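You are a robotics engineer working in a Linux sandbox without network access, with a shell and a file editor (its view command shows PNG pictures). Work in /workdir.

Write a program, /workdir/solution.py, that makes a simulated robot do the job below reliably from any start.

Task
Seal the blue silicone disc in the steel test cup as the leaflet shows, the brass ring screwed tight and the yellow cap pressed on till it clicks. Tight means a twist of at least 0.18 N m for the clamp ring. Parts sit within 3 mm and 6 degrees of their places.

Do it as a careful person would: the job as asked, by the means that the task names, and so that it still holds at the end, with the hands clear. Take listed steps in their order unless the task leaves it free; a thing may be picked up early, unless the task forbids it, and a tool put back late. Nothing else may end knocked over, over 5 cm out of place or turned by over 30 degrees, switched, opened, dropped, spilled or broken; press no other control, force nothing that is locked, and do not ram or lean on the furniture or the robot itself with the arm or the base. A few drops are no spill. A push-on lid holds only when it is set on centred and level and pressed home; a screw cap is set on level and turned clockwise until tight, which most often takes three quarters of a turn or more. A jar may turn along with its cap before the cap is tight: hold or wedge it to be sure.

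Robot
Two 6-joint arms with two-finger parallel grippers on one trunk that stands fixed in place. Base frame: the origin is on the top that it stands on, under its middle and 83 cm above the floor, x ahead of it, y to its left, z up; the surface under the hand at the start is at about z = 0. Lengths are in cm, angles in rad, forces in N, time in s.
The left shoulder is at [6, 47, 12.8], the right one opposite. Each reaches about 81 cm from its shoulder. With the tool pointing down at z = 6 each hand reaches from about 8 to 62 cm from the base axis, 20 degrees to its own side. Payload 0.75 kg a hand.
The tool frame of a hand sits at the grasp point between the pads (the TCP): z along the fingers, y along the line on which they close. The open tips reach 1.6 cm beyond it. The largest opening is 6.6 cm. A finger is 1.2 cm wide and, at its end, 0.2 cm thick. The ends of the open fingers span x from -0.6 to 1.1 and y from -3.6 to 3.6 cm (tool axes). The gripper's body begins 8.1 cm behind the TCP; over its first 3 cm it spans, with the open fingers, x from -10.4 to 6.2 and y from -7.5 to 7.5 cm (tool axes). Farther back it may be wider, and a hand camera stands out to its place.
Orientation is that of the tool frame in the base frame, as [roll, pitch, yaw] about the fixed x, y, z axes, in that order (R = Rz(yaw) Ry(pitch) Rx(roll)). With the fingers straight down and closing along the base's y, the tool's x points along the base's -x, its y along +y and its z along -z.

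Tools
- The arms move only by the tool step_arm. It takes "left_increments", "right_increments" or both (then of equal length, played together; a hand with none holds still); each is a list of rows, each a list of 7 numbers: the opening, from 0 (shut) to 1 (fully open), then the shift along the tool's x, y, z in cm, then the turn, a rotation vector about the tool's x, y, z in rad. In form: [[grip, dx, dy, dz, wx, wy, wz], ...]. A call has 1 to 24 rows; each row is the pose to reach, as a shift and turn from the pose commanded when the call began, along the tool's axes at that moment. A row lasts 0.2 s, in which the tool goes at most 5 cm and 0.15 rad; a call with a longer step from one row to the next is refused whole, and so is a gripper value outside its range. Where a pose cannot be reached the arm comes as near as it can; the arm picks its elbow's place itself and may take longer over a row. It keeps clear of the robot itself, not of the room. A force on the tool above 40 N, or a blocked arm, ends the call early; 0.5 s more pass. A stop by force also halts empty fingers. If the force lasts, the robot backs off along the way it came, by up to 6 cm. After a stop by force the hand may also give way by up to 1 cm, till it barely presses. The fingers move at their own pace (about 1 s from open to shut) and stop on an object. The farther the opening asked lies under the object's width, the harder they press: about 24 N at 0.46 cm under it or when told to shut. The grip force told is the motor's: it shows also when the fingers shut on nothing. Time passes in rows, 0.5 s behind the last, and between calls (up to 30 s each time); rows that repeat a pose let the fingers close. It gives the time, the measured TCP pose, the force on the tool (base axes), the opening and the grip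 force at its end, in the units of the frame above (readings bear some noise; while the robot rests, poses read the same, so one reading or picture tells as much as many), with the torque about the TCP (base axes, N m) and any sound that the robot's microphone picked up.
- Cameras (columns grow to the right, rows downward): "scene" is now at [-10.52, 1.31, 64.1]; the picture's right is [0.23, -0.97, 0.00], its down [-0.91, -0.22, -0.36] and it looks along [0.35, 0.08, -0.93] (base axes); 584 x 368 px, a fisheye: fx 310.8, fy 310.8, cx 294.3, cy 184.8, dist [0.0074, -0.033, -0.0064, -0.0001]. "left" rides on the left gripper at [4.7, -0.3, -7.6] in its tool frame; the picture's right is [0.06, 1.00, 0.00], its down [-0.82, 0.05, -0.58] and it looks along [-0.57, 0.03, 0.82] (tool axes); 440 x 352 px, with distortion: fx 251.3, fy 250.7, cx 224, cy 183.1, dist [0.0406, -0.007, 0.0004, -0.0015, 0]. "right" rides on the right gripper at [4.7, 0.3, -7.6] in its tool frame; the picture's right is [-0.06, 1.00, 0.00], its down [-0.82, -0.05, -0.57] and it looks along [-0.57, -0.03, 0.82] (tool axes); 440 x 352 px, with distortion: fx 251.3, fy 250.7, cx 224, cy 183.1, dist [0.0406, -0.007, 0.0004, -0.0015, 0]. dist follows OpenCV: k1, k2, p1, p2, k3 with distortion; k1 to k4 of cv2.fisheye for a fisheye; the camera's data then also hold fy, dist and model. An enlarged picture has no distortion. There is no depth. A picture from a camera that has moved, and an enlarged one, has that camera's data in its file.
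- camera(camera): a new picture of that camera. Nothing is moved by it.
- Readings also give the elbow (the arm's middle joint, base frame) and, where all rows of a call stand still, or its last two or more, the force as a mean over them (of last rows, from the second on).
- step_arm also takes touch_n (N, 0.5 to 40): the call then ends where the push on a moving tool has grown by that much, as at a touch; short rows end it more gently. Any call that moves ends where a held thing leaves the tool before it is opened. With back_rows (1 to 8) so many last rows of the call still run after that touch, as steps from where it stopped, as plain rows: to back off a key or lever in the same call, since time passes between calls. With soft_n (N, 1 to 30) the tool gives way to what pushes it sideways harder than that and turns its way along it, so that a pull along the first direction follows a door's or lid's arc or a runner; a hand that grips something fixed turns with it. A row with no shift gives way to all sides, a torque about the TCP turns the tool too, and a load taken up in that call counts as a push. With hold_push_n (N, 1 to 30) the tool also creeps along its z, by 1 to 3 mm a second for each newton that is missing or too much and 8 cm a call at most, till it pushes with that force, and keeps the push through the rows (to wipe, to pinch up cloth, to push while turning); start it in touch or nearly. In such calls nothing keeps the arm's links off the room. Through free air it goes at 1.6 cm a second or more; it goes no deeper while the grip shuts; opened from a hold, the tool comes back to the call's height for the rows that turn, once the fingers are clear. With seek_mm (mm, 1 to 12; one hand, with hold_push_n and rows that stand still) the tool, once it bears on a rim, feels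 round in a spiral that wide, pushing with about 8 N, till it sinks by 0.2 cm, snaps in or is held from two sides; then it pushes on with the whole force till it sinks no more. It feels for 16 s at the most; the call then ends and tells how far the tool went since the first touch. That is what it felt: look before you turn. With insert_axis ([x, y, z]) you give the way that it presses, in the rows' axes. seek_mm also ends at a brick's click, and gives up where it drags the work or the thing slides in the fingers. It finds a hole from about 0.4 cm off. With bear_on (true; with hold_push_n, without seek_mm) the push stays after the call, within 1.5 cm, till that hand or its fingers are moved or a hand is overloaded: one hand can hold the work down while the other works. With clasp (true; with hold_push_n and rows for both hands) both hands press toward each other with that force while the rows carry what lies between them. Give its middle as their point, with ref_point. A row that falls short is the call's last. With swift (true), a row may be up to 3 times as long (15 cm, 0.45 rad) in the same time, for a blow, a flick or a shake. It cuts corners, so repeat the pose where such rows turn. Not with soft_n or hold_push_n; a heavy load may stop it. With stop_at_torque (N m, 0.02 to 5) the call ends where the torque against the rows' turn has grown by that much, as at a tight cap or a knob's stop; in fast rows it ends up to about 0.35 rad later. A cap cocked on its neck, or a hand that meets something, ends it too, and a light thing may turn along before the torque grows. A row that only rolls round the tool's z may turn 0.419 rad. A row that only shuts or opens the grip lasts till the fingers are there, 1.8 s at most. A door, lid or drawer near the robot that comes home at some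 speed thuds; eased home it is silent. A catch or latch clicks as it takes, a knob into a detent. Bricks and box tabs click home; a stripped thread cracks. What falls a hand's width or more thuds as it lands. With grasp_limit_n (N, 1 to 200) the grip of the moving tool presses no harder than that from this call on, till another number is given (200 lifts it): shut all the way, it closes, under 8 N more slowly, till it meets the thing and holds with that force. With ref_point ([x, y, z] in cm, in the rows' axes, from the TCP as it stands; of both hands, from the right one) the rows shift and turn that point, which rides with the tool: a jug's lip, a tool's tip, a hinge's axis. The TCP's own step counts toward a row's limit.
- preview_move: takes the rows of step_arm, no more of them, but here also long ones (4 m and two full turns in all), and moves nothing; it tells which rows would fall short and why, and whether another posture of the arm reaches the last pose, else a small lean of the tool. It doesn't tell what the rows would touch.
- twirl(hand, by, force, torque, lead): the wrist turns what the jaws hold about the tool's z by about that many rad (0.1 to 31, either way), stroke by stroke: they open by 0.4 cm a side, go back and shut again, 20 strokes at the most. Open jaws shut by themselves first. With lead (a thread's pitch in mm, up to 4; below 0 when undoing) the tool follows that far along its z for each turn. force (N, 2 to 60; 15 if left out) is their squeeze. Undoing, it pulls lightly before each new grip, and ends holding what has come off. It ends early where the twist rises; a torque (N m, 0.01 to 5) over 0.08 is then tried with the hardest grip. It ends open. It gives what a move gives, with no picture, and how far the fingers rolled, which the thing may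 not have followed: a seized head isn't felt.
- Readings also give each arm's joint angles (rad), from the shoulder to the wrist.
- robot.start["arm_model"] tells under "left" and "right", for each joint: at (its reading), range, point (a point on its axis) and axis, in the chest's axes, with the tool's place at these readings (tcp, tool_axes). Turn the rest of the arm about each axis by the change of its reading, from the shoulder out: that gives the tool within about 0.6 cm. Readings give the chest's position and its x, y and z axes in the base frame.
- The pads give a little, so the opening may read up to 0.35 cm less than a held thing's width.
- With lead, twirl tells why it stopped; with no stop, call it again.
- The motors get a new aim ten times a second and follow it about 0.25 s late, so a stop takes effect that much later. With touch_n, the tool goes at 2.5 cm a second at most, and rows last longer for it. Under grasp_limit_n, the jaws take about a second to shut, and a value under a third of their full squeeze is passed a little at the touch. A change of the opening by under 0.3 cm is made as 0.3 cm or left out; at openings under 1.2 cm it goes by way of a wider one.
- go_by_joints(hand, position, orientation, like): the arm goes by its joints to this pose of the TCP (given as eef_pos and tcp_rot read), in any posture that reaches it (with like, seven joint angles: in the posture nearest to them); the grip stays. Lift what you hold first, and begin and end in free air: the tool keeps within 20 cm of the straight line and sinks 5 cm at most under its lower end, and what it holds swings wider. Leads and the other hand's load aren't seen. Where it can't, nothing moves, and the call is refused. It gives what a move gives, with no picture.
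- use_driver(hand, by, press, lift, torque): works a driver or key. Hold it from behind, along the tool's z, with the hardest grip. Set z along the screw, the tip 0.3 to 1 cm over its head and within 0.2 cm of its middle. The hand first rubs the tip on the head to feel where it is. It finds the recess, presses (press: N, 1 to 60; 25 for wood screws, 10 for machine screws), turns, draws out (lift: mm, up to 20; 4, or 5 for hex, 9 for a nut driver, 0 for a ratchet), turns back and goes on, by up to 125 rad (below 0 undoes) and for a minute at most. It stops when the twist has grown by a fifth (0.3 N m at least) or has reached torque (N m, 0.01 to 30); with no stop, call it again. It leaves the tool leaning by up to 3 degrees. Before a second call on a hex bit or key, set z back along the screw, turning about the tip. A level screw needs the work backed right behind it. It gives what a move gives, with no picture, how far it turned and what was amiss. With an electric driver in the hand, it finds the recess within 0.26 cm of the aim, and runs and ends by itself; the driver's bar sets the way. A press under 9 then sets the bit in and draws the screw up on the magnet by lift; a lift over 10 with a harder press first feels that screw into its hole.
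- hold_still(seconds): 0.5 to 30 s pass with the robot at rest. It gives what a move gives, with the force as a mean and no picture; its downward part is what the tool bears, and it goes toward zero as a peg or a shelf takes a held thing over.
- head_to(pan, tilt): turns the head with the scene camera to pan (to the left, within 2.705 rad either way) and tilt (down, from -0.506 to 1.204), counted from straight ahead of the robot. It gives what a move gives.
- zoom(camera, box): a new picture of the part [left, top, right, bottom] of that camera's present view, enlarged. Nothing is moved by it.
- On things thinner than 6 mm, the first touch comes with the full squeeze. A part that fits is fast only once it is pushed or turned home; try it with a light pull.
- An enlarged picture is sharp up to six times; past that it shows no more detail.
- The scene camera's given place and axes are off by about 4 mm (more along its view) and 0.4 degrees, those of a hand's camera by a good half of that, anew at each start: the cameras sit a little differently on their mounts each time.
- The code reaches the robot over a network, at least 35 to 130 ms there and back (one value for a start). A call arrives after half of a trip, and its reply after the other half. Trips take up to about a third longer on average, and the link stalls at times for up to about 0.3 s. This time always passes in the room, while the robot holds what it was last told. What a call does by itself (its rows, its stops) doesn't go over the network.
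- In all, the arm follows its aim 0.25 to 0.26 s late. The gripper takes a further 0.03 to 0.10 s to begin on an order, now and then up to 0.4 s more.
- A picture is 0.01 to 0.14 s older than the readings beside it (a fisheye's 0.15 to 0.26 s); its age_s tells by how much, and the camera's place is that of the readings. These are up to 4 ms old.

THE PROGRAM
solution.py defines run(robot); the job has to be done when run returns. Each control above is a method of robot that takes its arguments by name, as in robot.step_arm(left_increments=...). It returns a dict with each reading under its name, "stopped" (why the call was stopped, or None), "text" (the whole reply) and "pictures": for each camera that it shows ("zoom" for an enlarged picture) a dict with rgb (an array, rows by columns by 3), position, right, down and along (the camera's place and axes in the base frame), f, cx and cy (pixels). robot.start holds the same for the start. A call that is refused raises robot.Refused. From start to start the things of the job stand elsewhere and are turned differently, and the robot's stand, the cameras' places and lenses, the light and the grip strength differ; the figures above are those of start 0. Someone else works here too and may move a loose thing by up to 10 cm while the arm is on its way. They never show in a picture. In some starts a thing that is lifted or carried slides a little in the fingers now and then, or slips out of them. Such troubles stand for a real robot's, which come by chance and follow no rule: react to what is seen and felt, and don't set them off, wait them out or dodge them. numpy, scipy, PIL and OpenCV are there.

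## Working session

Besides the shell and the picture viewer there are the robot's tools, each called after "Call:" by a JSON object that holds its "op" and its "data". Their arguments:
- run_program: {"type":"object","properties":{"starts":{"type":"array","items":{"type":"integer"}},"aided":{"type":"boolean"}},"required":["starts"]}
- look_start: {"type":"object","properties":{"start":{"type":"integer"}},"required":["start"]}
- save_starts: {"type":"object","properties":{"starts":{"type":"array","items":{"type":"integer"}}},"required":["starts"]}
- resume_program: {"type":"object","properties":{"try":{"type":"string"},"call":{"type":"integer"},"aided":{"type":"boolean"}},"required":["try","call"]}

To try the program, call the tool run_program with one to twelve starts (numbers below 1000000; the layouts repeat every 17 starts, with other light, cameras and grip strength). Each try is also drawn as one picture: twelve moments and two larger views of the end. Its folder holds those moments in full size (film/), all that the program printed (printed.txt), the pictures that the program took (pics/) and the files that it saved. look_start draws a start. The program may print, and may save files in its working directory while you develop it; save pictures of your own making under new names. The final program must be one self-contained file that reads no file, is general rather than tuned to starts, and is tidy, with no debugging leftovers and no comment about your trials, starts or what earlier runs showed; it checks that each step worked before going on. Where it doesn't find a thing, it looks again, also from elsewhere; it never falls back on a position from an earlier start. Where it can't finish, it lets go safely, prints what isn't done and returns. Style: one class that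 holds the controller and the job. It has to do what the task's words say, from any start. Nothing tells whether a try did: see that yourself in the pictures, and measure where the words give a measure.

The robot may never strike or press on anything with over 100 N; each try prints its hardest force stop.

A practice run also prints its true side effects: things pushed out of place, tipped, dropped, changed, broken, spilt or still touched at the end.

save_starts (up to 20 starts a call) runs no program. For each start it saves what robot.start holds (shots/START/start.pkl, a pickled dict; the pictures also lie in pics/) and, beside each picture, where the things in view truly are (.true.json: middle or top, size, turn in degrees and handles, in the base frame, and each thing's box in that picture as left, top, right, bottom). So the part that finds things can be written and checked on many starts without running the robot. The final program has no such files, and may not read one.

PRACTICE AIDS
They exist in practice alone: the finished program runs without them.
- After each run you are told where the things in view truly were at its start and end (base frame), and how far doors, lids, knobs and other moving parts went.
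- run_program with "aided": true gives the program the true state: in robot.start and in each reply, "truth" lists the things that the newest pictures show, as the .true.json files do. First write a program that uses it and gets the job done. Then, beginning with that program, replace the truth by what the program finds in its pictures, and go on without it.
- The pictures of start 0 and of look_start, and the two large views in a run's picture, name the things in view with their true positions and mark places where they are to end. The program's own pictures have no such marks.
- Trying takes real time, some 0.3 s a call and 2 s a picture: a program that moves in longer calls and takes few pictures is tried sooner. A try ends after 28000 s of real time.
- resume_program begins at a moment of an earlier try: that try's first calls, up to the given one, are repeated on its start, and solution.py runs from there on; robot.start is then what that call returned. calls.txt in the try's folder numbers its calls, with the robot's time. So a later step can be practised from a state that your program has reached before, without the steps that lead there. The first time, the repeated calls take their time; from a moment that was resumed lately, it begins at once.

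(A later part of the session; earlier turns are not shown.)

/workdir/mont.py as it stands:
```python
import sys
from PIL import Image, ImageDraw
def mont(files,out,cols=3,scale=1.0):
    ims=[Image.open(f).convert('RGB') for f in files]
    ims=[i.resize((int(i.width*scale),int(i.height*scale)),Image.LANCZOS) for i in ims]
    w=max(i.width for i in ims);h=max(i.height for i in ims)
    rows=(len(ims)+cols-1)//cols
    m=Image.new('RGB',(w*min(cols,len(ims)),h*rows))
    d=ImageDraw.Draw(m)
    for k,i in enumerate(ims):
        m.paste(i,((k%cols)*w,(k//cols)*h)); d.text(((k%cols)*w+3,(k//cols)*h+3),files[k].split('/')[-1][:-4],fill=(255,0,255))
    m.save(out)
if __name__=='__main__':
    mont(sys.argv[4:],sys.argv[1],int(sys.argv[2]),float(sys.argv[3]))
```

```bash
cd /workdir && cat src/40_job.py src/90_dev.py r3.py r2.py none.py
```

```text
    # --------------------------------------------------------------- the job

    def set_cup(self):
        """Find the cup, and move it if it stands where the hands can't both work on it."""
        cup = self.find_seat()
        if cup[0] > TRUNK_ROOM and np.hypot(cup[0] - SHOULDER[0], abs(cup[1]) + SHOULDER[1]) < self.reach:
            return
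        if self.held:
            self.put_back()
            self.survey(0)
        spot = self.free_spot(cup)
        self.use("left" if cup[1] > 0 else "right")
        try:
            self.visit_seat()
            self.pick(self.seat_model()[0], self.seat)
            spot += self.offset[self.hand]
            self.travel(spot + (self.tip()[2] - self.seat[2] + 2.5) * UP)
            self.see_held()
            rot = self.upright()
            self.go(spot - rot @ (self.held.centre - TIP) - 0.3 * UP, rot, pace=0.6)
        except RuntimeError:
            if self.held:
                self.put_back()
            raise
        finally:
            self.cup, self.seat, self.tiles = None, None, []
        self.let_go(1.2)
        self.find_seat()

    def fetch(self, name):
        place = self.find_part(name)
        self.use("left" if place[1] > 0 else "right")
        if self.seat is None:
            self.visit_seat()
        self.spent.append(place)
        self.pick(name, place + self.offset[self.hand])
        self.lifted = True

    def put_back(self):
        """Set what the fingers hold down where it was taken from."""
        tip, rot = self.held.home
        self.travel(tip + 1.5 * UP, rot)
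        self.go(tip, rot, pace=0.5)
        self.let_go(1.1)

    def inspect(self, name):
        """Look at the cup: the fit of this part in or on it, and whether it lies square in its place."""
        height = FITTED[len(self.stack)] + PARTS["cup"].height - self.seat_model()[2]
        self.grip[self.hand] = 1.0
        self.travel(self.seat + (2.2 + max(height, 0.0)) * UP)
        if name in ("clamp ring", "cap"):
            part = self.see(name, self.seat + (height + 0.3) * UP, UP, (0.5, 0.3, 0.08))[1]
            part.seated = part.found and part.normal[2] > np.cos(0.06) and part.centre[2] < self.seat[2] + height + 0.9
            return part
        view, _ = self.see_seat(self.seat, (0.3, 0.1, 0.01), EDGES["cup"][:1] + EDGES["cup"][3:])
        place, whole = self.seat + height * UP, view.free
        rim = self.colour(view, SimpleNamespace(centre=self.seat, normal=UP), 2.31)
        if height < 0:
            self.hide_all_but_mouth(view, self.seat)
        part = self.identify(view, name, place, UP, (0.05, 0.08, 0.03), HOLE if name == "gasket" else None)
        miss = part.centre - place
        part.seated = part.found and np.hypot(*miss[:2]) < 0.25 and abs(miss[2]) < 0.3 and part.normal[2] > np.cos(0.09)
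        print("INSPECT", part.seated, "%.2f" % (self.colour(view, part, 1.85).value / rim.value))
        if name == "gasket":
            part.seated &= self.colour(view, part, 1.85).value < 0.55 * rim.value
        if part.seated:
            return part
        view.free = whole
        part = self.identify(view, name, self.seat + 0.2 * UP, UP, (0.6, 0.4, 0.15))
        part.seated = False
        return part

    def coax(self, name, fit):
        """Push a part that has lodged on the cup's rim to the middle, by closing the fingers round it."""
        way = (fit.centre - self.seat)[:2] * 1.0 - fit.normal[:2]
        rot = turn(-np.arctan(way[0] / way[1]) * UP) @ DOWN
        self.go(self.seat + 1.5 * UP, rot)
        self.go(self.seat + 0.15 * UP, rot, pace=0.5)
        self.settle(self.seat + 0.15 * UP, 0.06, 0.08)
        self.jaws(PARTS[name].width, 3.0, rows=6)
        self.jaws(STROKE, rows=2)

    def drop_in(self, name):
        if self.held:
            self.align(-0.7 if PARTS[name].height > 1 else 0.25, 0.07)
            self.let_go()
        for _ in range(3):
            fit = self.inspect(name)
            if fit.seated:
                return
            if not fit.found:
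                break
            self.coax(name, fit)
        raise RuntimeError(f"the {name} doesn't lie in its place")

    def take_ring(self, centre):
        """Wind the wrist back over the clamp ring and take it by its collar; returns its fit."""
        self.go(centre + 0.2 * UP, pace=0.6)
        self.roll(self.hand, -2.9)
        fit = self.see("clamp ring", centre, UP, (0.3, 0.15, 0.02))[1]
        if not fit.found:
            raise RuntimeError("the clamp ring is not on the cup")
        rot = self.tool(self.hand)[1]
        rot = tilt_to(-rot[:, 2]).T @ rot
        goal = fit.centre + rot @ [0.45, 0.0, 0.6]
        self.go(goal, rot, pace=0.5)
        self.settle(goal, 0.1, 0.15)
        self.jaws(0.0)
        return fit

    def leave_ring(self):
        """Let go of the clamp ring; returns where its top is."""
        self.press(self.hand, 0.0, rows=2)
        self.jaws(5.8)
        self.held = None
        place, rot = self.tool(self.hand)
        self.go(self.tip() + 1.0 * UP, pace=0.6)
        return place + rot[:, 2] * (TIP[2] - 0.8)

    def is_tight(self, running):
        """Bear down so that the table holds the cup, turn on a little and read the twist beyond the running one."""
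        twists = []
        for force in (17.0, 22.0, 24.0):
            self.press(self.hand, force)
            self.roll(self.hand, min(self.joints(self.hand)[5] + 0.14, 3.04), 0.05)
            twists.append(self.state[self.hand + "_wrist_torque"][2] - running)
            print("CONFIRM", twists[-1], running, self.state[self.hand + "_force"])
            if len(twists) > 1 and max(twists) > TIGHT + 0.1:
                break
        return max(twists) > TIGHT + 0.05

    def screw_on(self, name):
        if self.held:
            self.align(0.4, 0.07)
            self.set_down(0.85)
        fit = self.inspect(name)
        if not fit.seated:
            raise RuntimeError("the clamp ring doesn't sit level on the cup")
        self.grip[self.hand] = 5.8 / STROKE
        self.take_ring(fit.centre)
        running = []
        for _ in range(12):
            self.press(self.hand, 12.0)
            start = self.joints(self.hand)[5]
            reply = self.roll(self.hand, 2.6, 0.25, stop_at_torque=0.12)
            twist = self.feel("wrist_torque")[2]
            print("STROKE", self.joints(self.hand)[5] - start, twist, self.state[self.hand + "_force"])
            if not reply["stopped"] and twist < min(running, default=0.15) + 0.1:
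                running.append(twist)
            elif self.is_tight(min(running, default=0.15)):
                break
            print("RING over rim", self.take_ring(self.leave_ring()).centre - self.seat)
        else:
            self.leave_ring()
            raise RuntimeError("the clamp ring doesn't come tight")
        top = self.leave_ring()
        self.go(top + 2.2 * UP, pace=1.0)
        self.go(top + 2.2 * UP, DOWN)
        fit = self.see(name, top, UP, (0.3, 0.15, 0.015))[1]
        print("RING over rim", fit.centre - self.seat)
        if not fit.found or fit.normal[2] < np.cos(0.06):
            raise RuntimeError("the clamp ring doesn't sit level")
        self.seat, self.cup = fit.centre, fit.centre - self.offset[self.hand]

    def press_on(self, name):
        if self.held:
            self.align(0.3, 0.08)
            self.set_down(0.7)
        self.heard = ""
        fit = self.inspect(name)
        print("CAP", fit.centre - self.seat)
        if not fit.seated:
            raise RuntimeError("the cap doesn't sit level on the ring")
        self.jaws(1.5)
        self.go(fit.centre + 0.4 * UP, DOWN, pace=0.8)
        self.settle(fit.centre + 0.4 * UP, 0.1, 0.15)
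        self.go(fit.centre - 0.1 * UP, DOWN, pace=0.3)
        for force in (8.0, 13.0, 18.0, 22.0, 25.0):
            self.press(self.hand, force)
            print("PRESS", self.state[self.hand + "_force"], self.heard)
            if self.heard:
                break
        self.press(self.hand, 0.0, rows=2)
        self.go(fit.centre + 1.0 * UP, pace=0.8)
        print("CAP", self.inspect(name).centre - self.seat)
        if not self.heard:
            raise RuntimeError("the cap doesn't click")

    def fit_part(self, name):
        """Fetch a part and fit it; after a setback, find out where the cup and the part are, and go on from there."""
        self.lifted = False
        for _ in range(10):
            try:
                if self.held:
                    self.see_held()
                if self.cup is None:
                    self.set_cup()
                if self.lifted and self.seat is None:
                    self.visit_seat()
                if not self.held and not (self.lifted and self.inspect(name).found):
                    self.fetch(name)
                {"clamp ring": self.screw_on, "cap": self.press_on}.get(name, self.drop_in)(name)
                self.stack.append(name)
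                return
            except RuntimeError as setback:
                print("SETBACK", setback)
                reason, self.tiles = setback, []
                if self.held is None:
                    self.jaws(STROKE)
        raise reason

    def run(self):
        try:
            for name in ORDER:
                self.fit_part(name)
        except (RuntimeError, self.robot.Refused) as reason:
            print(f"Not fitted: {', '.join(ORDER[len(self.stack):])} ({reason}).")
        try:
            if self.held:
                self.put_back()
            for hand in HANDS:
                self.park(hand)
        except (RuntimeError, self.robot.Refused) as reason:
            print(f"The hands are not parked ({reason}).")

import pickle,builtins,base64
RESUME=None
_dbg=open('dbg.txt','w')
def print(*a,**k): builtins.print(*a,file=_dbg,flush=True)
np.set_printoptions(suppress=True,precision=2,linewidth=200)
class Dev(Job):
    def __init__(s,robot):
        s.log=[]; s.n=0; s.truth={}
        s.states={}; s.idents=[]
        if RESUME:
            s.__dict__.update(pickle.loads(base64.b64decode(RESUME))); s.robot=robot; s.tiles=[]
            if 'left_eef_pos' in robot.start: s.state=robot.start
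        else: super().__init__(robot)
        s.note(robot.start,'start',{})
    def note(s,r,name,kw):
        for t in r.get('truth',[]) or []: s.truth[t['name']]=t
        s.log.append(dict(n=s.n,name=name,kw=kw,cmd=dict(s.aim),r={k:v for k,v in r.items() if k!='pictures'},pics={c:{k:v for k,v in p.items() if k!='rgb'} for c,p in r.get('pictures',{}).items()}))
    def call(s,name,**kw):
        s.states[s.n]=pickle.dumps({k:({a:b for a,b in v.items() if a!='pictures'} if k=='state' else v) for k,v in s.__dict__.items() if k not in('robot','log','states','truth','idents','tiles')})
        r=super().call(name,**kw); s.n+=1; s.note(r,name,kw)
        if r.get('stopped'): print(s.n,'STOPPED',r['stopped'])
        return r
    def save(s):
        pickle.dump(s.log,open('log.pkl','wb')); pickle.dump(s.states,open('states.pkl','wb')); pickle.dump(s.idents,open('idents.pkl','wb'))
    def tr(s,*names):
        T=next(e['r']['truth'] for e in s.log[::-1] if e['r'].get('truth')) if any(e['r'].get('truth') for e in s.log) else []
        return [(t['name'],t['centre'],t.get('yaw'),t.get('tilt')) for t in T if any(n in t['name'] for n in names)]
    def identify(s,view,name,centre,normal,spreads,edges=None):
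        fit=super().identify(view,name,centre,normal,spreads,edges); p,R=s.tool(s.hand)
        print(s.n,f'{s.state["time"]:.0f}s',name,'OK' if fit.found else 'NO','q%.2f s%.2f'%(fit.quality,fit.seen),'tool',R.T@(fit.centre-p)-TIP,'tilt',np.degrees(fit.normal[:2]).round(1),'at',fit.centre,'d',fit.centre-centre)
        s.idents.append(dict(n=s.n,name=name,centre=centre,normal=normal,spreads=spreads,edges=edges,fit=fit,place=view.place,axes=view.axes,free=np.packbits(view.free),hand=s.hand))
        im=np.clip(view.rgb,0,255).astype(np.uint8); im[view.free==0]=im[view.free==0]*0.8+[0,30,0]
        P,_=s.rims(edges or EDGES[name],view,fit.centre,fit.normal,48)
        for u,w in project(view,fit.centre+P@tilt_to(fit.normal).T): cv2.circle(im,(int(round(u)),int(round(w))),0,(255,0,0),-1)
        cv2.imwrite(f'v{s.n:03d}_{name[:4]}.jpg',im[...,::-1],[1,90])
        return fit
    def find(s,name,*a):
        c=super().find(name,*a); print(s.n,'FIND',name,c); return c
    def free_spot(s,*a):
        c=super().free_spot(*a); print(s.n,'SPOT',c); return c
    def feel(s,reading,count=3):
        v=super().feel(reading,count)
        if 'finger' in reading: print(s.n,' feel %.2f'%v)
        return v
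    def jaws(s,o,f=200.,rows=1):
        r=super().jaws(o,f,rows)
        if o<4.3 and not getattr(s,'quiet',0): print(s.n,' jaws',round(o,3),f,'->',s.state[s.hand+'_opening'],s.state[s.hand+'_finger_force'])
        return r
    def trim_jaws(s,o):
        s.quiet=1; n=s.n; super().trim_jaws(o); s.quiet=0; print(s.n,'TRIM',round(o,3),(s.n-n+1)//5)
    def settle(s,*a,**k):
        r=super().settle(*a,**k)
        if not r: print(s.n,'BLOCKED')
        return r
    def fit_part(s,name):
        print(s.n,'=====',name); super().fit_part(name); print('TRUTH',s.tr('cup',name[:4]))
def run(robot):
    j=Dev(robot)
    try: main(j)
    finally: j.save()
def main(j): j.run()
def main(j):
    global print
    h='left'; j.set_cup(); real=print
    place=j.find_part('gasket'); j.use('left'); j.visit_seat()
    def ff(): return j.state['left_finger_force']
    print=lambda *a,**k:None
    guess=place+j.offset[h]
    for k in range(15):
        sq=(0.1,0.2,0.3)[k%3]; yaw=(k*.147+.196)%.393-.196
        fit,rot=j.approach('gasket',guess,4.0 if k==0 else 1.5); guess=fit.centre; rot=rot@turn(yaw*UP)
        j.straddle('gasket',fit,rot); out=[]
        j.jaws(4.6); m=j.jaws(4.1,rows=2); out.append('%.2f/%.1f'%(m,ff()))
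        j.jaws(m+.4); m=j.jaws(m-sq,rows=2); out.append('%.2f/%.1f'%(m,ff()))
        j.jaws(m+.4); m=j.jaws(m,rows=2); out.append('%.2f/%.1f f%.2f'%(m,ff(),j.feel('finger_force')))
        place,rot=j.tool(h); before=rot.T@(fit.centre-place)*[1,0,1]
        j.held=SimpleNamespace(name='gasket',centre=before,normal=rot.T@fit.normal,width=4.2,home=(j.tip(),rot)); z=j.tip()[2]
        j.go(j.tip()+.3*UP,rot,pace=.5); dz=j.tip()[2]-z
        j.call('hold_still',seconds=4)
        try: j.see_held((0.1,0.2,0.03)); s=j.held.centre[2]-before[2]
        except RuntimeError: s=9
        real(k,sq,'%.0f'%np.degrees(yaw),*out,'lift %.2f slip %.2f f%.2f'%(dz,s,j.feel('finger_force')),[t['yaw'] for t in j.state['truth'] if 'gask' in t['name'] and np.hypot(*(t['centre']-j.tip())[:2])<3])
        j.held=None; j.jaws(5.3,rows=2); j.go(j.tip()+1.*UP,rot)
def main(j):
    for name in ORDER[:4]: j.fit_part(name)
```

```bash
cd /workdir && cat src/20_vision.py src/25_search.py
```

```text
    # ---------------------------------------------------------------- vision

    def camera_mount(self, hand):
        """A hand camera in its tool's frame, with the part of its view that shows the work."""
        picture = self.robot.start["pictures"][hand]
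        place, rot = self.pose(hand)
        mount = SimpleNamespace(place=rot.T @ (np.array(picture["position"]) - place), f=picture["f"],
                                axes=np.array([picture[k] for k in ("right", "down", "along")]) @ rot,
                                middle=np.array([picture["cx"], picture["cy"]]), quality=0.0)
        half = picture["f"] * np.array([0.45, 0.36])
        middle = project(mount, TIP + [0.0, 0.0, 2.0])
        mount.box = [int(round(v)) for v in (*(middle - half), *(middle + half))]
        return mount

    @staticmethod
    def prepare(picture):
        """A picture with its camera and its field of edge directions (as doubled angles)."""
        rgb = cv2.GaussianBlur(np.asarray(picture["rgb"], np.float32), (0, 0), 0.7)
        tone = np.sqrt(rgb + 8.0)
        soft = cv2.GaussianBlur(tone, (0, 0), 0.7)
        gx, gy = cv2.Sobel(soft, -1, 1, 0, scale=0.125), cv2.Sobel(soft, -1, 0, 1, scale=0.125)
        power = (gx * gx + gy * gy).sum(2)
        floor = 12.0 * np.median(power) + 0.002
        field = np.dstack([(gx * gx - gy * gy).sum(2), (2 * gx * gy).sum(2)]) / (power + floor)[..., None]
        return SimpleNamespace(rgb=rgb, tone=tone, field=field.astype(np.float32), noise=np.sqrt(floor),
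                               free=np.ones(rgb.shape[:2], np.uint8), place=np.array(picture["position"]),
                               axes=np.array([picture[k] for k in ("right", "down", "along")]), f=picture["f"],
                               middle=np.array([picture["cx"], picture["cy"]]))

    @staticmethod
    def rims(edges, view, centre, normal, count=96):
        """Points of a part's edges that face the camera, and their directions, in the part's frame."""
        angle = np.linspace(0, 2 * np.pi, count, endpoint=False)
        radial = np.stack([np.cos(angle), np.sin(angle), 0 * angle], 1)
        eye = (view.place - centre) @ tilt_to(normal)
        points, along = [], []
        for radius, height, side in edges:
            ring, seen = radius * radial + height * UP, np.ones(count, bool)
            if abs(side) > 1:
                seen = side * (radial @ eye - radius) < 0
            for other, above, other_side in edges:
                if other_side * side > 0 and above > height:
                    cut = ring + (eye - ring) * (above - height) / (eye[2] - height)
                    seen &= side * (np.hypot(cut[:, 0], cut[:, 1]) - other) > 0.02
            points.append(ring[seen])
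            along.append(np.cross(UP, radial[seen]))
        return np.vstack(points), np.vstack(along)

    @staticmethod
    def trace(view, points, along):
        """Where edge points fall in a picture, their normals there, and which of them can be seen."""
        pixels = project(view, points)
        way = unit(project(view, points + 0.01 * along) - pixels)
        inside = ((pixels > 3) & (pixels < np.array(view.free.shape[::-1]) - 4)).all(1)
        return pixels, way[:, ::-1] * [1, -1], inside & (sample(view.free, pixels) > 0)

    def match(self, view, points, along, reach):
        """The best shift of these edges across the view, within reach (cm), and its score."""
        pixels, normals, seen = self.trace(view, points, along)
        middle = points.mean(0)
        depth = (middle - view.place) @ view.axes[2]
        span = int(reach * view.f / depth) + 1
        low = np.floor(pixels.min(0)).astype(int) - 1
        spot = np.rint(pixels - low).astype(int)
        template = np.zeros((*(spot.max(0) + 2)[::-1], 2), np.float32)
        doubled = np.stack([normals[:, 0] ** 2 - normals[:, 1] ** 2, 2 * normals[:, 0] * normals[:, 1]], 1)
        np.add.at(template, (spot[:, 1], spot[:, 0]), doubled)
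        window = cv2.warpAffine(view.field * view.free[..., None], np.c_[np.eye(2), span - low],
                                tuple(int(n) + 2 * span for n in template.shape[1::-1]))
        _, score, _, best = cv2.minMaxLoc(cv2.matchTemplate(window, template, cv2.TM_CCORR))
        return score / len(points), (np.array(best) - span) * depth / view.f @ view.axes[:2]

    def find_edges(self, view, points, along, width):
        """The strongest edge within some pixels of each point: its place, normal and whether there is one."""
        pixels, normals, seen = self.trace(view, points, along)
        steps = np.arange(-width - 1, width + 1.01, 0.5)
        across = pixels[:, None] + steps[:, None] * normals[:, None]
        side = (normals[:, ::-1] * [1.5, -1.5])[:, None]
        profile = sum(sample(view.tone, across + k * side) for k in (-1, 0, 1)) / 3
        slope = np.linalg.norm(profile[:, 2:] - profile[:, :-2], axis=2)
        peak = slope[:, 1:-1].argmax(1) + 1
        before, top, after = (slope[np.arange(len(peak)), peak + k] for k in (-1, 0, 1))
        found = seen & (top >= before) & (top >= after) & (top > 0.8 * view.noise)
        offset = steps[1:-1][peak] + 0.25 * (before - after) / (before - 2 * top + after - 1e-9)
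        return pixels + offset[:, None] * normals, normals, found, seen

    def refine(self, view, edges, centre, normal, prior, widths=(3.0, 2.0, 1.5)):
        """Fit a part's edges to the picture; prior is a guess and its spreads (cm, cm upward, rad)."""
        guess = np.r_[prior[0], prior[1][:2]]
        weight = 1.0 / np.array(prior[2])[[0, 0, 1, 2, 2]]
        x = np.r_[centre, normal[:2]]

        def split(x):
            return x[:3], np.r_[x[3:], np.sqrt(max(1 - x[3:] @ x[3:], 0.1))]

        for width in widths:
            points, along = self.rims(edges, view, *split(x))
            rot = tilt_to(split(x)[1])
            spots, normals, found, seen = self.find_edges(view, x[:3] + points @ rot.T, along @ rot.T, width)

            def misses(x):
                pixels = project(view, x[:3] + points[found] @ tilt_to(split(x)[1]).T)
                return ((pixels - spots[found]) * normals[found]).sum(1)

            for _ in range(5):
                miss = misses(x)
                slope = np.stack([misses(x + step) - miss for step in 1e-4 * np.eye(5)], 1) * 1e4
                trust = 0.5 / (1 + (4 * miss / width) ** 2)
                system = slope.T @ (trust[:, None] * slope) + np.diag(weight ** 2)
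                x = x - np.linalg.solve(system, slope.T @ (trust * miss) + weight ** 2 * (x - guess))
        centre, normal = split(x)
        good = np.abs(misses(x)) < 0.7
        return SimpleNamespace(centre=centre, normal=normal, quality=good.sum() / max(seen.sum(), 40),
                               seen=seen.mean(), spread=np.sqrt(np.diag(np.linalg.inv(system))))

    def locate(self, view, edges, centre, normal, spreads):
        """Search for a part round a guess of its top's centre and its axis, then fit it."""
        reach, rise, tilt = 2.5 * np.array(spreads)
        sight = unit(centre - view.place)
        grid = np.arange(-5, 6) * np.clip(tilt / 2.3, 0.05, 0.1)
        trials = []
        for lean in (unit(normal + [a, b, 0]) for a in grid for b in grid if np.hypot(a, b) <= tilt):
            points, along = (v @ tilt_to(lean).T for v in self.rims(edges, view, centre, lean, 64))
            for step in np.arange(-int(rise / 0.25), int(rise / 0.25) + 1) * 0.25:
                start = centre + step * sight
                score, shift = self.match(view, start + points, along, reach)
                trials.append((score, start + shift, lean))
        trials.sort(key=lambda trial: -trial[0])
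        starts = [(centre, normal)] + [trial[1:] for trial in trials[:min(3 + len(trials) // 25, 16)]]
        fits = [self.refine(view, edges, *start, (centre, normal, spreads)) for start in starts]
        return max(fits, key=lambda fit: fit.quality)

    def tool(self, hand):
        """The tool's place and its true axes, as far as they are known."""
        place, rot = self.pose(hand)
        return place, self.lean[hand] @ rot

    def enlarge(self, camera, box):
        return self.prepare(self.call("zoom", camera=camera, box=[int(v) for v in box])["pictures"]["zoom"])

    def look(self, hand):
        """An enlarged picture of what lies at and beyond a hand's fingertips."""
        view = self.enlarge(hand, self.mount[hand].box)
        self.anchor(hand, view)
        return view

    def anchor(self, hand, view):
        place, rot = self.tool(hand)
        view.place, view.axes = place + rot @ self.mount[hand].place, self.mount[hand].axes @ rot.T

    def fingers(self, hand, opening):
        """The outlines of both fingers in the base frame."""
        place, rot = self.tool(hand)
        return [place + (FINGER + [0, opening / 2, 0]) * [1, side, 1] @ rot.T for side in (-1, 1)]

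    def calibrate(self, hand, view):
        """Correct the camera's place on the hand by where it sees the empty fingers."""
        share = np.linspace(0.1, 0.9, 16)[:, None]
        lines = [(f[k], f[k + 1] - f[k]) for f in self.fingers(hand, STROKE * self.grip[hand]) for k in (0, 2, 3)]
        points = np.vstack([start + share * way for start, way in lines])
        along = np.vstack([unit(way) + 0 * share for _, way in lines])
        sights = np.arange(-0.75, 0.8, 0.15)[:, None] * view.axes[2]
        _, shift = max(((score, sight + shift) for sight in sights
                        for score, shift in [self.match(view, points + sight, along, 0.6)]), key=lambda t: t[0])
        for width in (3.0, 2.0):
            spots, normals, found, seen = self.find_edges(view, points + shift, along, width)
            fit = least_squares(lambda s: np.r_[((project(view, points + s) - spots) * normals).sum(1)[found], s],
                                shift, loss="cauchy", f_scale=0.5)
            shift = fit.x
        quality = np.sum(np.abs(fit.fun[:-3]) < 0.7) / max(seen.sum(), 50)
        if quality > max(0.7, self.mount[hand].quality):
            self.mount[hand].quality = quality
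            self.mount[hand].place = self.mount[hand].place - self.tool(hand)[1].T @ shift
            self.anchor(hand, view)
        return quality, shift

    def hide_fingers(self, hand, view):
        for finger in self.fingers(hand, self.state[hand + "_opening"]):
            pixels = project(view, finger)
            far = [pixels[end] + 9 * (pixels[end] - pixels[start]) for start, end in ((3, 4), (1, 0))]
            outline = np.rint(np.vstack([pixels[1:], far])).astype(np.int32)
            cv2.fillPoly(view.free, [outline], 0)
            cv2.polylines(view.free, [outline], True, 0, 9)

    @staticmethod
    def hide_part(view, name, centre, normal, margin=5):
        rings = [circle(radius, height) for radius, height, _ in EDGES[name]]
        points = np.vstack(rings + [circle(rings[-1][0, 0], -PARTS[name].height)])
        outline = cv2.convexHull(np.rint(project(view, centre + points @ tilt_to(normal).T)).astype(np.int32))
        cv2.fillPoly(view.free, [outline], 0)
        cv2.polylines(view.free, [outline], True, 0, margin)

    @staticmethod
    def hide_all_but_mouth(view, rim):
        mouth = np.zeros_like(view.free)
        cv2.fillPoly(mouth, [np.rint(project(view, rim + circle(2.07, -0.155))).astype(np.int32)], 1)
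        view.free = view.free * mouth

    def level(self, hand, view, fit):
        """Correct the tool's lean by a part that is known to lie level."""
        change = tilt_to(fit.normal).T
        place = self.pose(hand)[0]
        self.lean[hand] = change @ self.lean[hand]
        fit.centre, fit.normal = place + change @ (fit.centre - place), UP
        self.anchor(hand, view)

    @staticmethod
    def colour(view, fit, radius, height=0.0):
        """Red and blue over green, and the brightness, along a circle on a part."""
        pixels = project(view, fit.centre + circle(radius, height) @ tilt_to(fit.normal).T)
        seen = sample(view.free, pixels) > 0
        red, green, blue = np.median(sample(view.rgb, pixels)[seen if seen.any() else ~seen], 0) + 1.0
        return SimpleNamespace(red=red / green, blue=blue / green, value=max(red, green, blue))

    def looks_like(self, view, name, fit):
        """Whether what was fitted has the colours of this part."""
        band, middle = self.colour(view, fit, 1.85), self.colour(view, fit, 0.7)
        grey = abs(band.red - 1) < 0.2 and abs(band.blue - 1) < 0.2
        if name == "capsule":
            return middle.blue > 0.8 and self.colour(view, fit, 1.42, -0.08).red > 1.1 * middle.red
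        if name == "gasket":
            return band.value < 95 and band.blue > 0.7
        if name == "disc":
            return band.red < 0.87 and band.blue > 1.03 and middle.red < 0.87
        if name == "slip ring":
            return grey and band.value > 95 and (middle.value < 0.95 * band.value or middle.red < 0.8)
        if name == "clamp ring":
            flange = self.colour(view, fit, 2.4, -0.8)
            return flange.blue < 0.78 and (middle.blue > 0.75 or middle.value < 0.7 * flange.value)
        if name == "cap":
            return band.blue < 0.68 and middle.blue < 0.68 and middle.value > max(0.7 * band.value, 70)
        return abs(self.colour(view, fit, 2.5, -0.7).blue - 1) < 0.25

    def scan(self, view, name, edges, height):
        """All places of a scene picture that may hold this part, with their scores."""
        found = []
        for x, y in CELLS:
            centre = np.array([x, y, height])
            pixel = project(view, centre)
            if pixel.min() < 0 or (pixel > view.free.shape[::-1]).any():
                continue
            points, along = self.rims(edges, view, centre, UP, 64)
            score, shift = self.match(view, centre + points, along, 2.8)
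            ray = centre + shift - view.place
            fit = SimpleNamespace(centre=view.place + ray * (height - view.place[2]) / ray[2], normal=UP)
            if score > 0.1 and self.looks_like(view, name, fit):
                found.append((score, fit.centre))
        return found

    # ------------------------------------------------------- finding things

    def see(self, name, centre, normal, spreads, edges=None):
        """Look for a part near a place through the working hand's camera."""
        view = self.look(self.hand)
        if self.held is None and self.mount[self.hand].quality < 0.95:
            self.calibrate(self.hand, view)
        self.hide_fingers(self.hand, view)
        return view, self.identify(view, name, centre, normal, spreads, edges)

    def identify(self, view, name, centre, normal, spreads, edges=None):
        if edges is None:
            edges = self.seat_model()[1] if name == "cup" else EDGES[name]
        fit = self.locate(view, edges, centre, normal, spreads)
        fit.found = fit.quality > 0.45 and self.looks_like(view, name, fit)
        return fit

    def search(self, name, centre, normal, spreads, wider):
        """Look for a part near a place, and farther round it if it doesn't show well there."""
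        view, fit = self.see(name, centre, normal, spreads)
        if not fit.found or fit.quality < 0.6:
            fit = max(fit, self.identify(view, name, centre, normal, wider), key=lambda f: (f.found, f.quality))
        return view, fit

    def see_held(self, spreads=(0.1, 0.1, 0.04)):
        """Measure anew how the part sits in the fingers."""
        place, rot = self.tool(self.hand)
        view, fit = self.search(self.held.name, place + rot @ self.held.centre, rot @ self.held.normal,
                                spreads, (0.3, 0.2, 0.15))
        centre = rot.T @ (fit.centre - place)
        gone = self.state[self.hand + "_opening"] < 0.5 * self.held.width
        if np.linalg.norm(centre - self.held.centre) > 0.2 and self.state[self.hand + "_finger_force"] < 0.15:
            gone |= self.feel("finger_force") < 0.15
        if gone or not (fit.found or fit.quality > 0.7) or centre[2] > TIP[2] + 0.05:
            name, self.held = self.held.name, None
            raise RuntimeError(f"the {name} is not in the fingers")
        self.held.centre, self.held.normal = centre, rot.T @ fit.normal
        return view, fit

    def seat_model(self):
        """What the next part goes on: its name, the edges that show, and the height of its top."""
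        if "clamp ring" in self.stack:
            return "clamp ring", EDGES["clamp ring"], PARTS["cup"].height + FITTED[len(self.stack) - 1]
        edges = EDGES["cup"]
        if "slip ring" in self.stack:
            edges = [edges[0], (2.1, 0.08, 1), (1.585, 0.08, -1)] + edges[3:]
        return "cup", edges, PARTS["cup"].height

    def survey(self, effort):
        """Picture the table with the arms out of the way; with more effort, from other places too."""
        if self.held and effort:
            self.put_back()
        for hand in HANDS:
            self.park(hand)
        self.call("head_to", pan=(0.0, 0.4, -0.4)[effort % 3], tilt=1.2)
        scene = self.call("camera", camera="scene")["pictures"]["scene"]
        targets = [(20, 16), (20, -17)] + [(8, 0), (34, 0), (28, -28), (28, 28)] * (effort > 0)
        self.tiles, self.spent = [], []
        for x, y in targets:
            ray = np.array([scene[k] for k in ("right", "down", "along")]) @ np.subtract([x, y, 2], scene["position"])
            middle = scene["f"] * np.arctan2(np.hypot(*ray[:2]), ray[2]) * unit(ray[:2]) + [scene["cx"], scene["cy"]]
            half = 0.335 * scene["f"]
            middle = np.clip(middle, half, np.array(scene["rgb"].shape[1::-1]) - half)
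            self.tiles.append(self.enlarge("scene", [*(middle - half), *(middle + half)]))
        for hand, side in HANDS.items() if effort > 1 else ():
            self.move(hand, [15, 18 * side, 20], DOWN)
            view = self.enlarge(hand, [0, 0, *self.robot.start["pictures"][hand]["rgb"].shape[1::-1]])
            self.anchor(hand, view)
            self.hide_fingers(hand, view)
            view.place = view.place - self.offset[hand]
            self.tiles.append(view)
            self.park(hand)

    def find(self, name, edges, height, least):
        """The top of a part in the scene, looking again where the pictures at hand don't show it."""
        for effort in range(4):
            if effort or not self.tiles:
                self.survey(effort)
            taken = self.spent + ([] if self.cup is None else [self.cup])
            found = [(score, centre) for view in self.tiles for score, centre in self.scan(view, name, edges, height)
                     if score > least - 0.07 * effort and all(np.hypot(*(centre - t)[:2]) > 3.2 for t in taken)]
            if found:
                return max(found, key=lambda candidate: candidate[0])[1]
        raise RuntimeError(f"the {name} is nowhere to be seen")

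    def find_seat(self):
        name, edges, height = self.seat_model()
        if self.cup is None:
            if name == "cup":
                edges = [edges[0], edges[-1], (2.7, -4.3, 1)]
            self.cup = self.find(name, edges, height, 0.72 if name == "cup" else 0.55)
        return np.r_[self.cup[:2], height]

    def find_part(self, name):
        return self.find(name, EDGES[name], PARTS[name].lies, 0.55 if name == "clamp ring" else 0.84)

    def see_seat(self, guess, spreads, edges=None, least=0.65):
        """Find what the next part goes on, past what the fingers hold; a glimpse (least) only confirms it."""
        name = self.seat_model()[0]
        if self.held:
            view, held = self.see_held()
            self.hide_part(view, self.held.name, held.centre, held.normal)
            fit = self.identify(view, name, guess, UP, spreads)
            if fit.seen < 0.15 or fit.quality < 0.65:
                fit.centre = guess
            fit.found = fit.quality > least or least < 0.5 and fit.seen < 0.12
        else:
            view, fit = self.see(name, guess, UP, spreads, edges)
        if not fit.found or fit.normal[2] < np.cos(0.17):
            self.cup = self.seat = None
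            raise RuntimeError(f"the {name} is not where it was seen")
        self.seat = fit.centre
        return view, fit

    def free_spot(self, cup):
        """A bare place on the table where both hands can work on the cup."""
        x, y = np.meshgrid(np.arange(8.0, 36.0, 0.2), np.arange(-15.0, 15.0, 0.2), indexing="ij")
        ground = np.dstack([x, y, 0 * x + 0.4])
        busy = np.zeros(x.shape, bool)
        for view in self.tiles[:2]:
            view = SimpleNamespace(**{**vars(view), "free": view.free.copy()})
            self.hide_part(view, "cup", cup, UP, margin=15)
            edges = np.linalg.norm(cv2.blur(view.field, (3, 3)), axis=2) * view.free
            edges[[0, -1]] = edges[:, [0, -1]] = 0
            busy |= sample(edges, project(view, ground)) > 0.6
        room = 0.2 * cv2.distanceTransform(np.uint8(~busy), cv2.DIST_L2, 5)
        stretch = np.hypot(x - SHOULDER[0], np.abs(y) + SHOULDER[1])
        score = np.minimum(room, 4.2) * 3 + np.minimum(room, 7.0) * 0.5 - 0.1 * stretch
        score -= np.maximum(stretch - 53.0, 0) + 2 * np.maximum(TRUNK_ROOM + 1.5 - x, 0)
        best = np.unravel_index(score.argmax(), score.shape)
        if room[best] < 3.2:
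            raise RuntimeError("there is no free place for the cup")
        return np.array([x[best], y[best], cup[2]])
```

```bash
cd /workdir; ls runs | tail -30; for d in runs/052*; do echo $d; cat $d/dbg.txt | tail -16; done
```

```text
048_start21
048_start22
048_start23
048_start24
048_start27
048_start28
049_start34
049_start35
049_start36
049_start37
049_start39
049_start42
049_start43
049_start46
049_start47
049_start48
049_start49
049_start50
050_start39
051_start35
051_start39
051_start42
051_start43
051_start46
051_start48
051_start49
051_start50
052_start35
052_start42
052_start43
runs/052_start35
10 17s cup OK q0.89 s1.00 tool [-0.13 -0.08  1.77] tilt [-0.1  0. ] at [23.02 -5.6   4.09] d [0.   0.01 0.03]
0 0.1 0 4.11/0.1 4.11/2.7 4.11/0.1 f0.33 lift 0.34 slip 0.16 f0.67 [-100.0]
1 0.2 8 4.08/23.8 4.14/9.5 4.17/1.5 f1.20 lift 0.19 slip 0.03 f1.20 [-101.0]
2 0.3 -6 4.17/2.1 4.14/10.0 4.17/1.8 f1.37 lift 0.43 slip 0.09 f1.00 [-100.0]
3 0.1 3 4.14/1.2 4.14/2.7 4.14/0.7 f0.43 lift 0.27 slip 0.18 f0.77 [-105.0]
4 0.2 11 4.17/2.3 4.14/4.8 4.08/23.3 f23.13 lift 0.33 slip 9.00 f0.03 [-110.0]
5 0.3 -3 4.17/2.0 4.14/11.0 4.20/1.8 f1.60 lift 0.21 slip 0.01 f0.30 [-115.0]
6 0.1 6 4.17/3.8 4.17/3.4 4.20/0.3 f0.43 lift 0.39 slip -0.05 f0.33 [-116.0]
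7 0.2 -9 4.17/1.8 4.14/4.7 4.17/0.5 f0.63 lift 0.27 slip -0.24 f0.43 [-125.0]
8 0.3 -0 4.11/1.2 4.08/12.0 4.05/23.0 f23.53 lift 0.21 slip 0.23 f1.77 [-122.0]
9 0.1 8 4.08/23.4 4.14/6.5 4.17/0.9 f1.47 lift 0.18 slip 0.09 f0.97 [-123.0]
10 0.2 -6 4.17/2.0 4.14/7.1 4.17/0.9 f0.70 lift 0.19 slip 0.02 f1.37 [-123.0]
11 0.3 3 4.17/2.3 4.14/11.1 4.20/1.2 f1.53 lift 0.21 slip 9.00 f0.00 [-123.0]
12 0.1 11 4.17/2.9 4.17/3.6 4.20/0.3 f0.30 lift 0.37 slip -0.03 f0.47 [-123.0]
13 0.2 -3 4.17/1.7 4.14/4.4 4.17/1.0 f0.63 lift 0.29 slip 0.00 f0.70 [-123.0]
14 0.3 5 4.14/1.3 4.08/11.5 4.05/24.2 f23.40 lift 0.31 slip 9.00 f0.10 [-119.0]
runs/052_start42
6 FIND cup [21.47  3.45  4.4 ]
6 FIND gasket [29.76 17.76  1.8 ]
8 14s cup OK q0.90 s1.00 tool [-0.35  1.48  4.13] tilt [-2.  -2.4] at [21.9   4.82  4.21] d [ 0.43  1.38 -0.19]
10 17s cup OK q0.92 s1.00 tool [ 0.19 -0.26  2.35] tilt [-0. -0.] at [21.7   4.55  4.2 ] d [ 0.   -0.02  0.04]
0 0.1 0 4.07/31.1 4.10/9.3 4.03/30.9 f30.53 lift 0.09 slip 0.05 f30.17 [-81.0]
1 0.2 8 4.14/1.9 4.10/9.3 4.03/31.0 f30.57 lift 0.13 slip 0.14 f0.57 [-84.0]
2 0.3 -6 4.07/30.7 4.10/21.1 4.07/30.9 f31.00 lift 0.24 slip 0.23 f1.03 [-91.0]
3 0.1 3 4.07/30.7 4.14/9.1 4.18/1.3 f1.53 lift 0.22 slip 0.24 f1.57 [-97.0]
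4 0.2 11 4.18/3.4 4.14/8.7 4.18/1.8 f1.70 lift 0.29 slip 0.11 f1.17 [-97.0]
5 0.3 -3 4.10/1.4 4.07/15.5 4.10/1.1 f1.33 lift 0.39 slip 0.16 f1.60 [-97.0]
6 0.1 6 4.07/30.6 4.10/9.3 4.07/30.9 f30.50 lift 0.11 slip 9.00 f0.03 []
runs/052_start43
10 16s cup OK q0.92 s1.00 tool [0.14 0.03 2.44] tilt [-0.  -0.2] at [18.03  4.55  4.09] d [ 0.03 -0.01  0.02]
0 0.1 0 4.13/0.1 4.10/3.0 4.13/0.9 f0.70 lift 0.41 slip -0.01 f0.40 [-74.0]
1 0.2 8 4.13/0.6 4.10/5.6 4.13/0.8 f0.67 lift 0.36 slip -0.02 f0.73 [-77.0]
2 0.3 -6 4.08/31.0 4.10/16.3 4.08/31.4 f30.90 lift 0.18 slip 0.02 f30.80 [-77.0]
3 0.1 3 4.13/2.6 4.13/3.7 4.13/0.8 f0.37 lift 0.44 slip -0.04 f0.53 [-73.0]
4 0.2 11 4.05/31.1 4.08/9.7 4.10/0.3 f0.90 lift 0.12 slip -0.04 f0.60 [-80.0]
5 0.3 -3 4.08/30.5 4.10/15.3 4.19/2.1 f2.07 lift 0.15 slip -0.05 f2.23 [-78.0]
6 0.1 6 4.13/2.0 4.13/3.8 4.13/0.5 f0.67 lift 0.30 slip -0.01 f0.57 [-76.0]
7 0.2 -9 4.08/31.4 4.13/12.7 4.19/1.7 f2.13 lift 0.18 slip -0.11 f2.00 [-69.0]
8 0.3 -0 4.13/1.5 4.08/9.5 4.10/1.4 f1.63 lift 0.13 slip -0.03 f1.40 [-67.0]
9 0.1 8 4.08/30.8 4.16/5.9 4.19/1.2 f1.03 lift 0.37 slip 0.00 f1.00 [-66.0]
10 0.2 -6 4.13/1.3 4.10/6.0 4.05/30.4 f30.77 lift 0.17 slip -0.04 f31.20 [-57.0]
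11 0.3 3 4.16/3.7 4.13/12.6 4.16/1.7 f1.37 lift 0.43 slip 0.31 f0.20 [-46.0]
12 0.1 11 4.08/30.6 4.13/5.6 4.16/0.9 f1.07 lift 0.09 slip 0.04 f0.90 [-49.0]
13 0.2 -3 4.13/1.6 4.10/6.1 4.13/0.8 f1.37 lift 0.38 slip 0.14 f1.13 [-49.0]
14 0.3 5 4.13/0.1 4.08/12.8 4.10/1.7 f1.70 lift 0.18 slip -0.04 f1.67 [-49.0]
```

```bash
cd /workdir && ls runs/052_start42 | head -80; ls runs/052_start42/pics | tail -5; cat lg.sh ev.sh gk.py
```

```text
calls.txt
dbg.txt
film
film.png
idents.pkl
log.pkl
pics
printed.txt
solution.py
states.pkl
v008_cup.jpg
v010_cup.jpg
v013_gask.jpg
v015_gask.jpg
v022_gask.jpg
v034_gask.jpg
v041_gask.jpg
v043_gask.jpg
v048_gask.jpg
v060_gask.jpg
v067_gask.jpg
v069_gask.jpg
v074_gask.jpg
v086_gask.jpg
v093_gask.jpg
v095_gask.jpg
v100_gask.jpg
v112_gask.jpg
v119_gask.jpg
v121_gask.jpg
v123_gask.jpg
v135_gask.jpg
v142_gask.jpg
v144_gask.jpg
v148_gask.jpg
v160_gask.jpg
v167_gask.jpg
v169_gask.jpg
v171_gask.jpg
v183_gask.jpg
v193_gask.jpg
200_zoom.png
214_zoom.json
214_zoom.png
224_zoom.json
224_zoom.png
#!/bin/bash
# lg.sh run [from to]: compact log
sed -E 's/\[ +/[/g; s/ +\]/]/g; s/  +/ /g; s/; the commanded pose.*//; s/ at \[[^]]*\] d / d/; s/np.float64//g; s/([0-9]\.[0-9]{2})[0-9]+/\1/g' runs/$1/dbg.txt | awk -v a=${2:-0} -v b=${3:-9999} '{ if ($1 ~ /^[0-9]+$/) n=$1; if (n>=a && n<=b) print }' | cut -c1-${W:-170}
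#!/bin/bash
# ev.sh RUN : key events of all starts of a run
for d in runs/$1_start*; do echo "## $d"; ./lg.sh ${d#runs/} | grep -E "${P:-SETBACK|Not fitted|INSPECT False|CONFIRM|PRESS|CAP|STOPPED|=====}" | sed -E 's/^([0-9]+) ===== /@\1 /' | tr '\n' ';' | fold -w 3000; echo; done
import sys,glob,re
for run in sum([sorted(glob.glob(f'runs/{r}_start*')) for r in sys.argv[1:]],[]):
    txt=open(run+'/dbg.txt').read()
    for sec in re.split(r'\n(?=\d+ ===== )',txt):
        if '===== gasket' in sec.split('\n')[0]:
            out=[]
            for l in sec.split('\n'):
                m=re.match(r'\d+ +jaws (\S+) (\S+) -> (\S+) (\S+)',l)
                if m: out.append(('' if float(m[1])>4 else 'W'+m[1]+':')+m[4])
                elif 'feel' in l: out.append('f'+l.split()[-1])
                elif 'TRIM' in l: out.append('T%s/%s'%tuple(l.split()[-2:]))
                elif 'BLOCKED' in l: out.append('BLOCKED')
                elif re.search(r'gasket (OK|NO)',l): out.append('|' if 'OK' in l else '?')
                elif 'SETBACK' in l: out.append('<'+l[8:]+'>')
                elif 'STOPPED' in l: out.append('<stop>')
            print(run[5:],sec.split()[0],re.sub(r'\|( \|)+','|',' '.join(out))[:330])
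```

```bash
cd /workdir && python3 mont.py /tmp/a.png 2 1 runs/052_start42/v013_gask.jpg runs/052_start42/v022_gask.jpg runs/052_start42/v183_gask.jpg runs/052_start42/v193_gask.jpg
```

```text
(no output)
```

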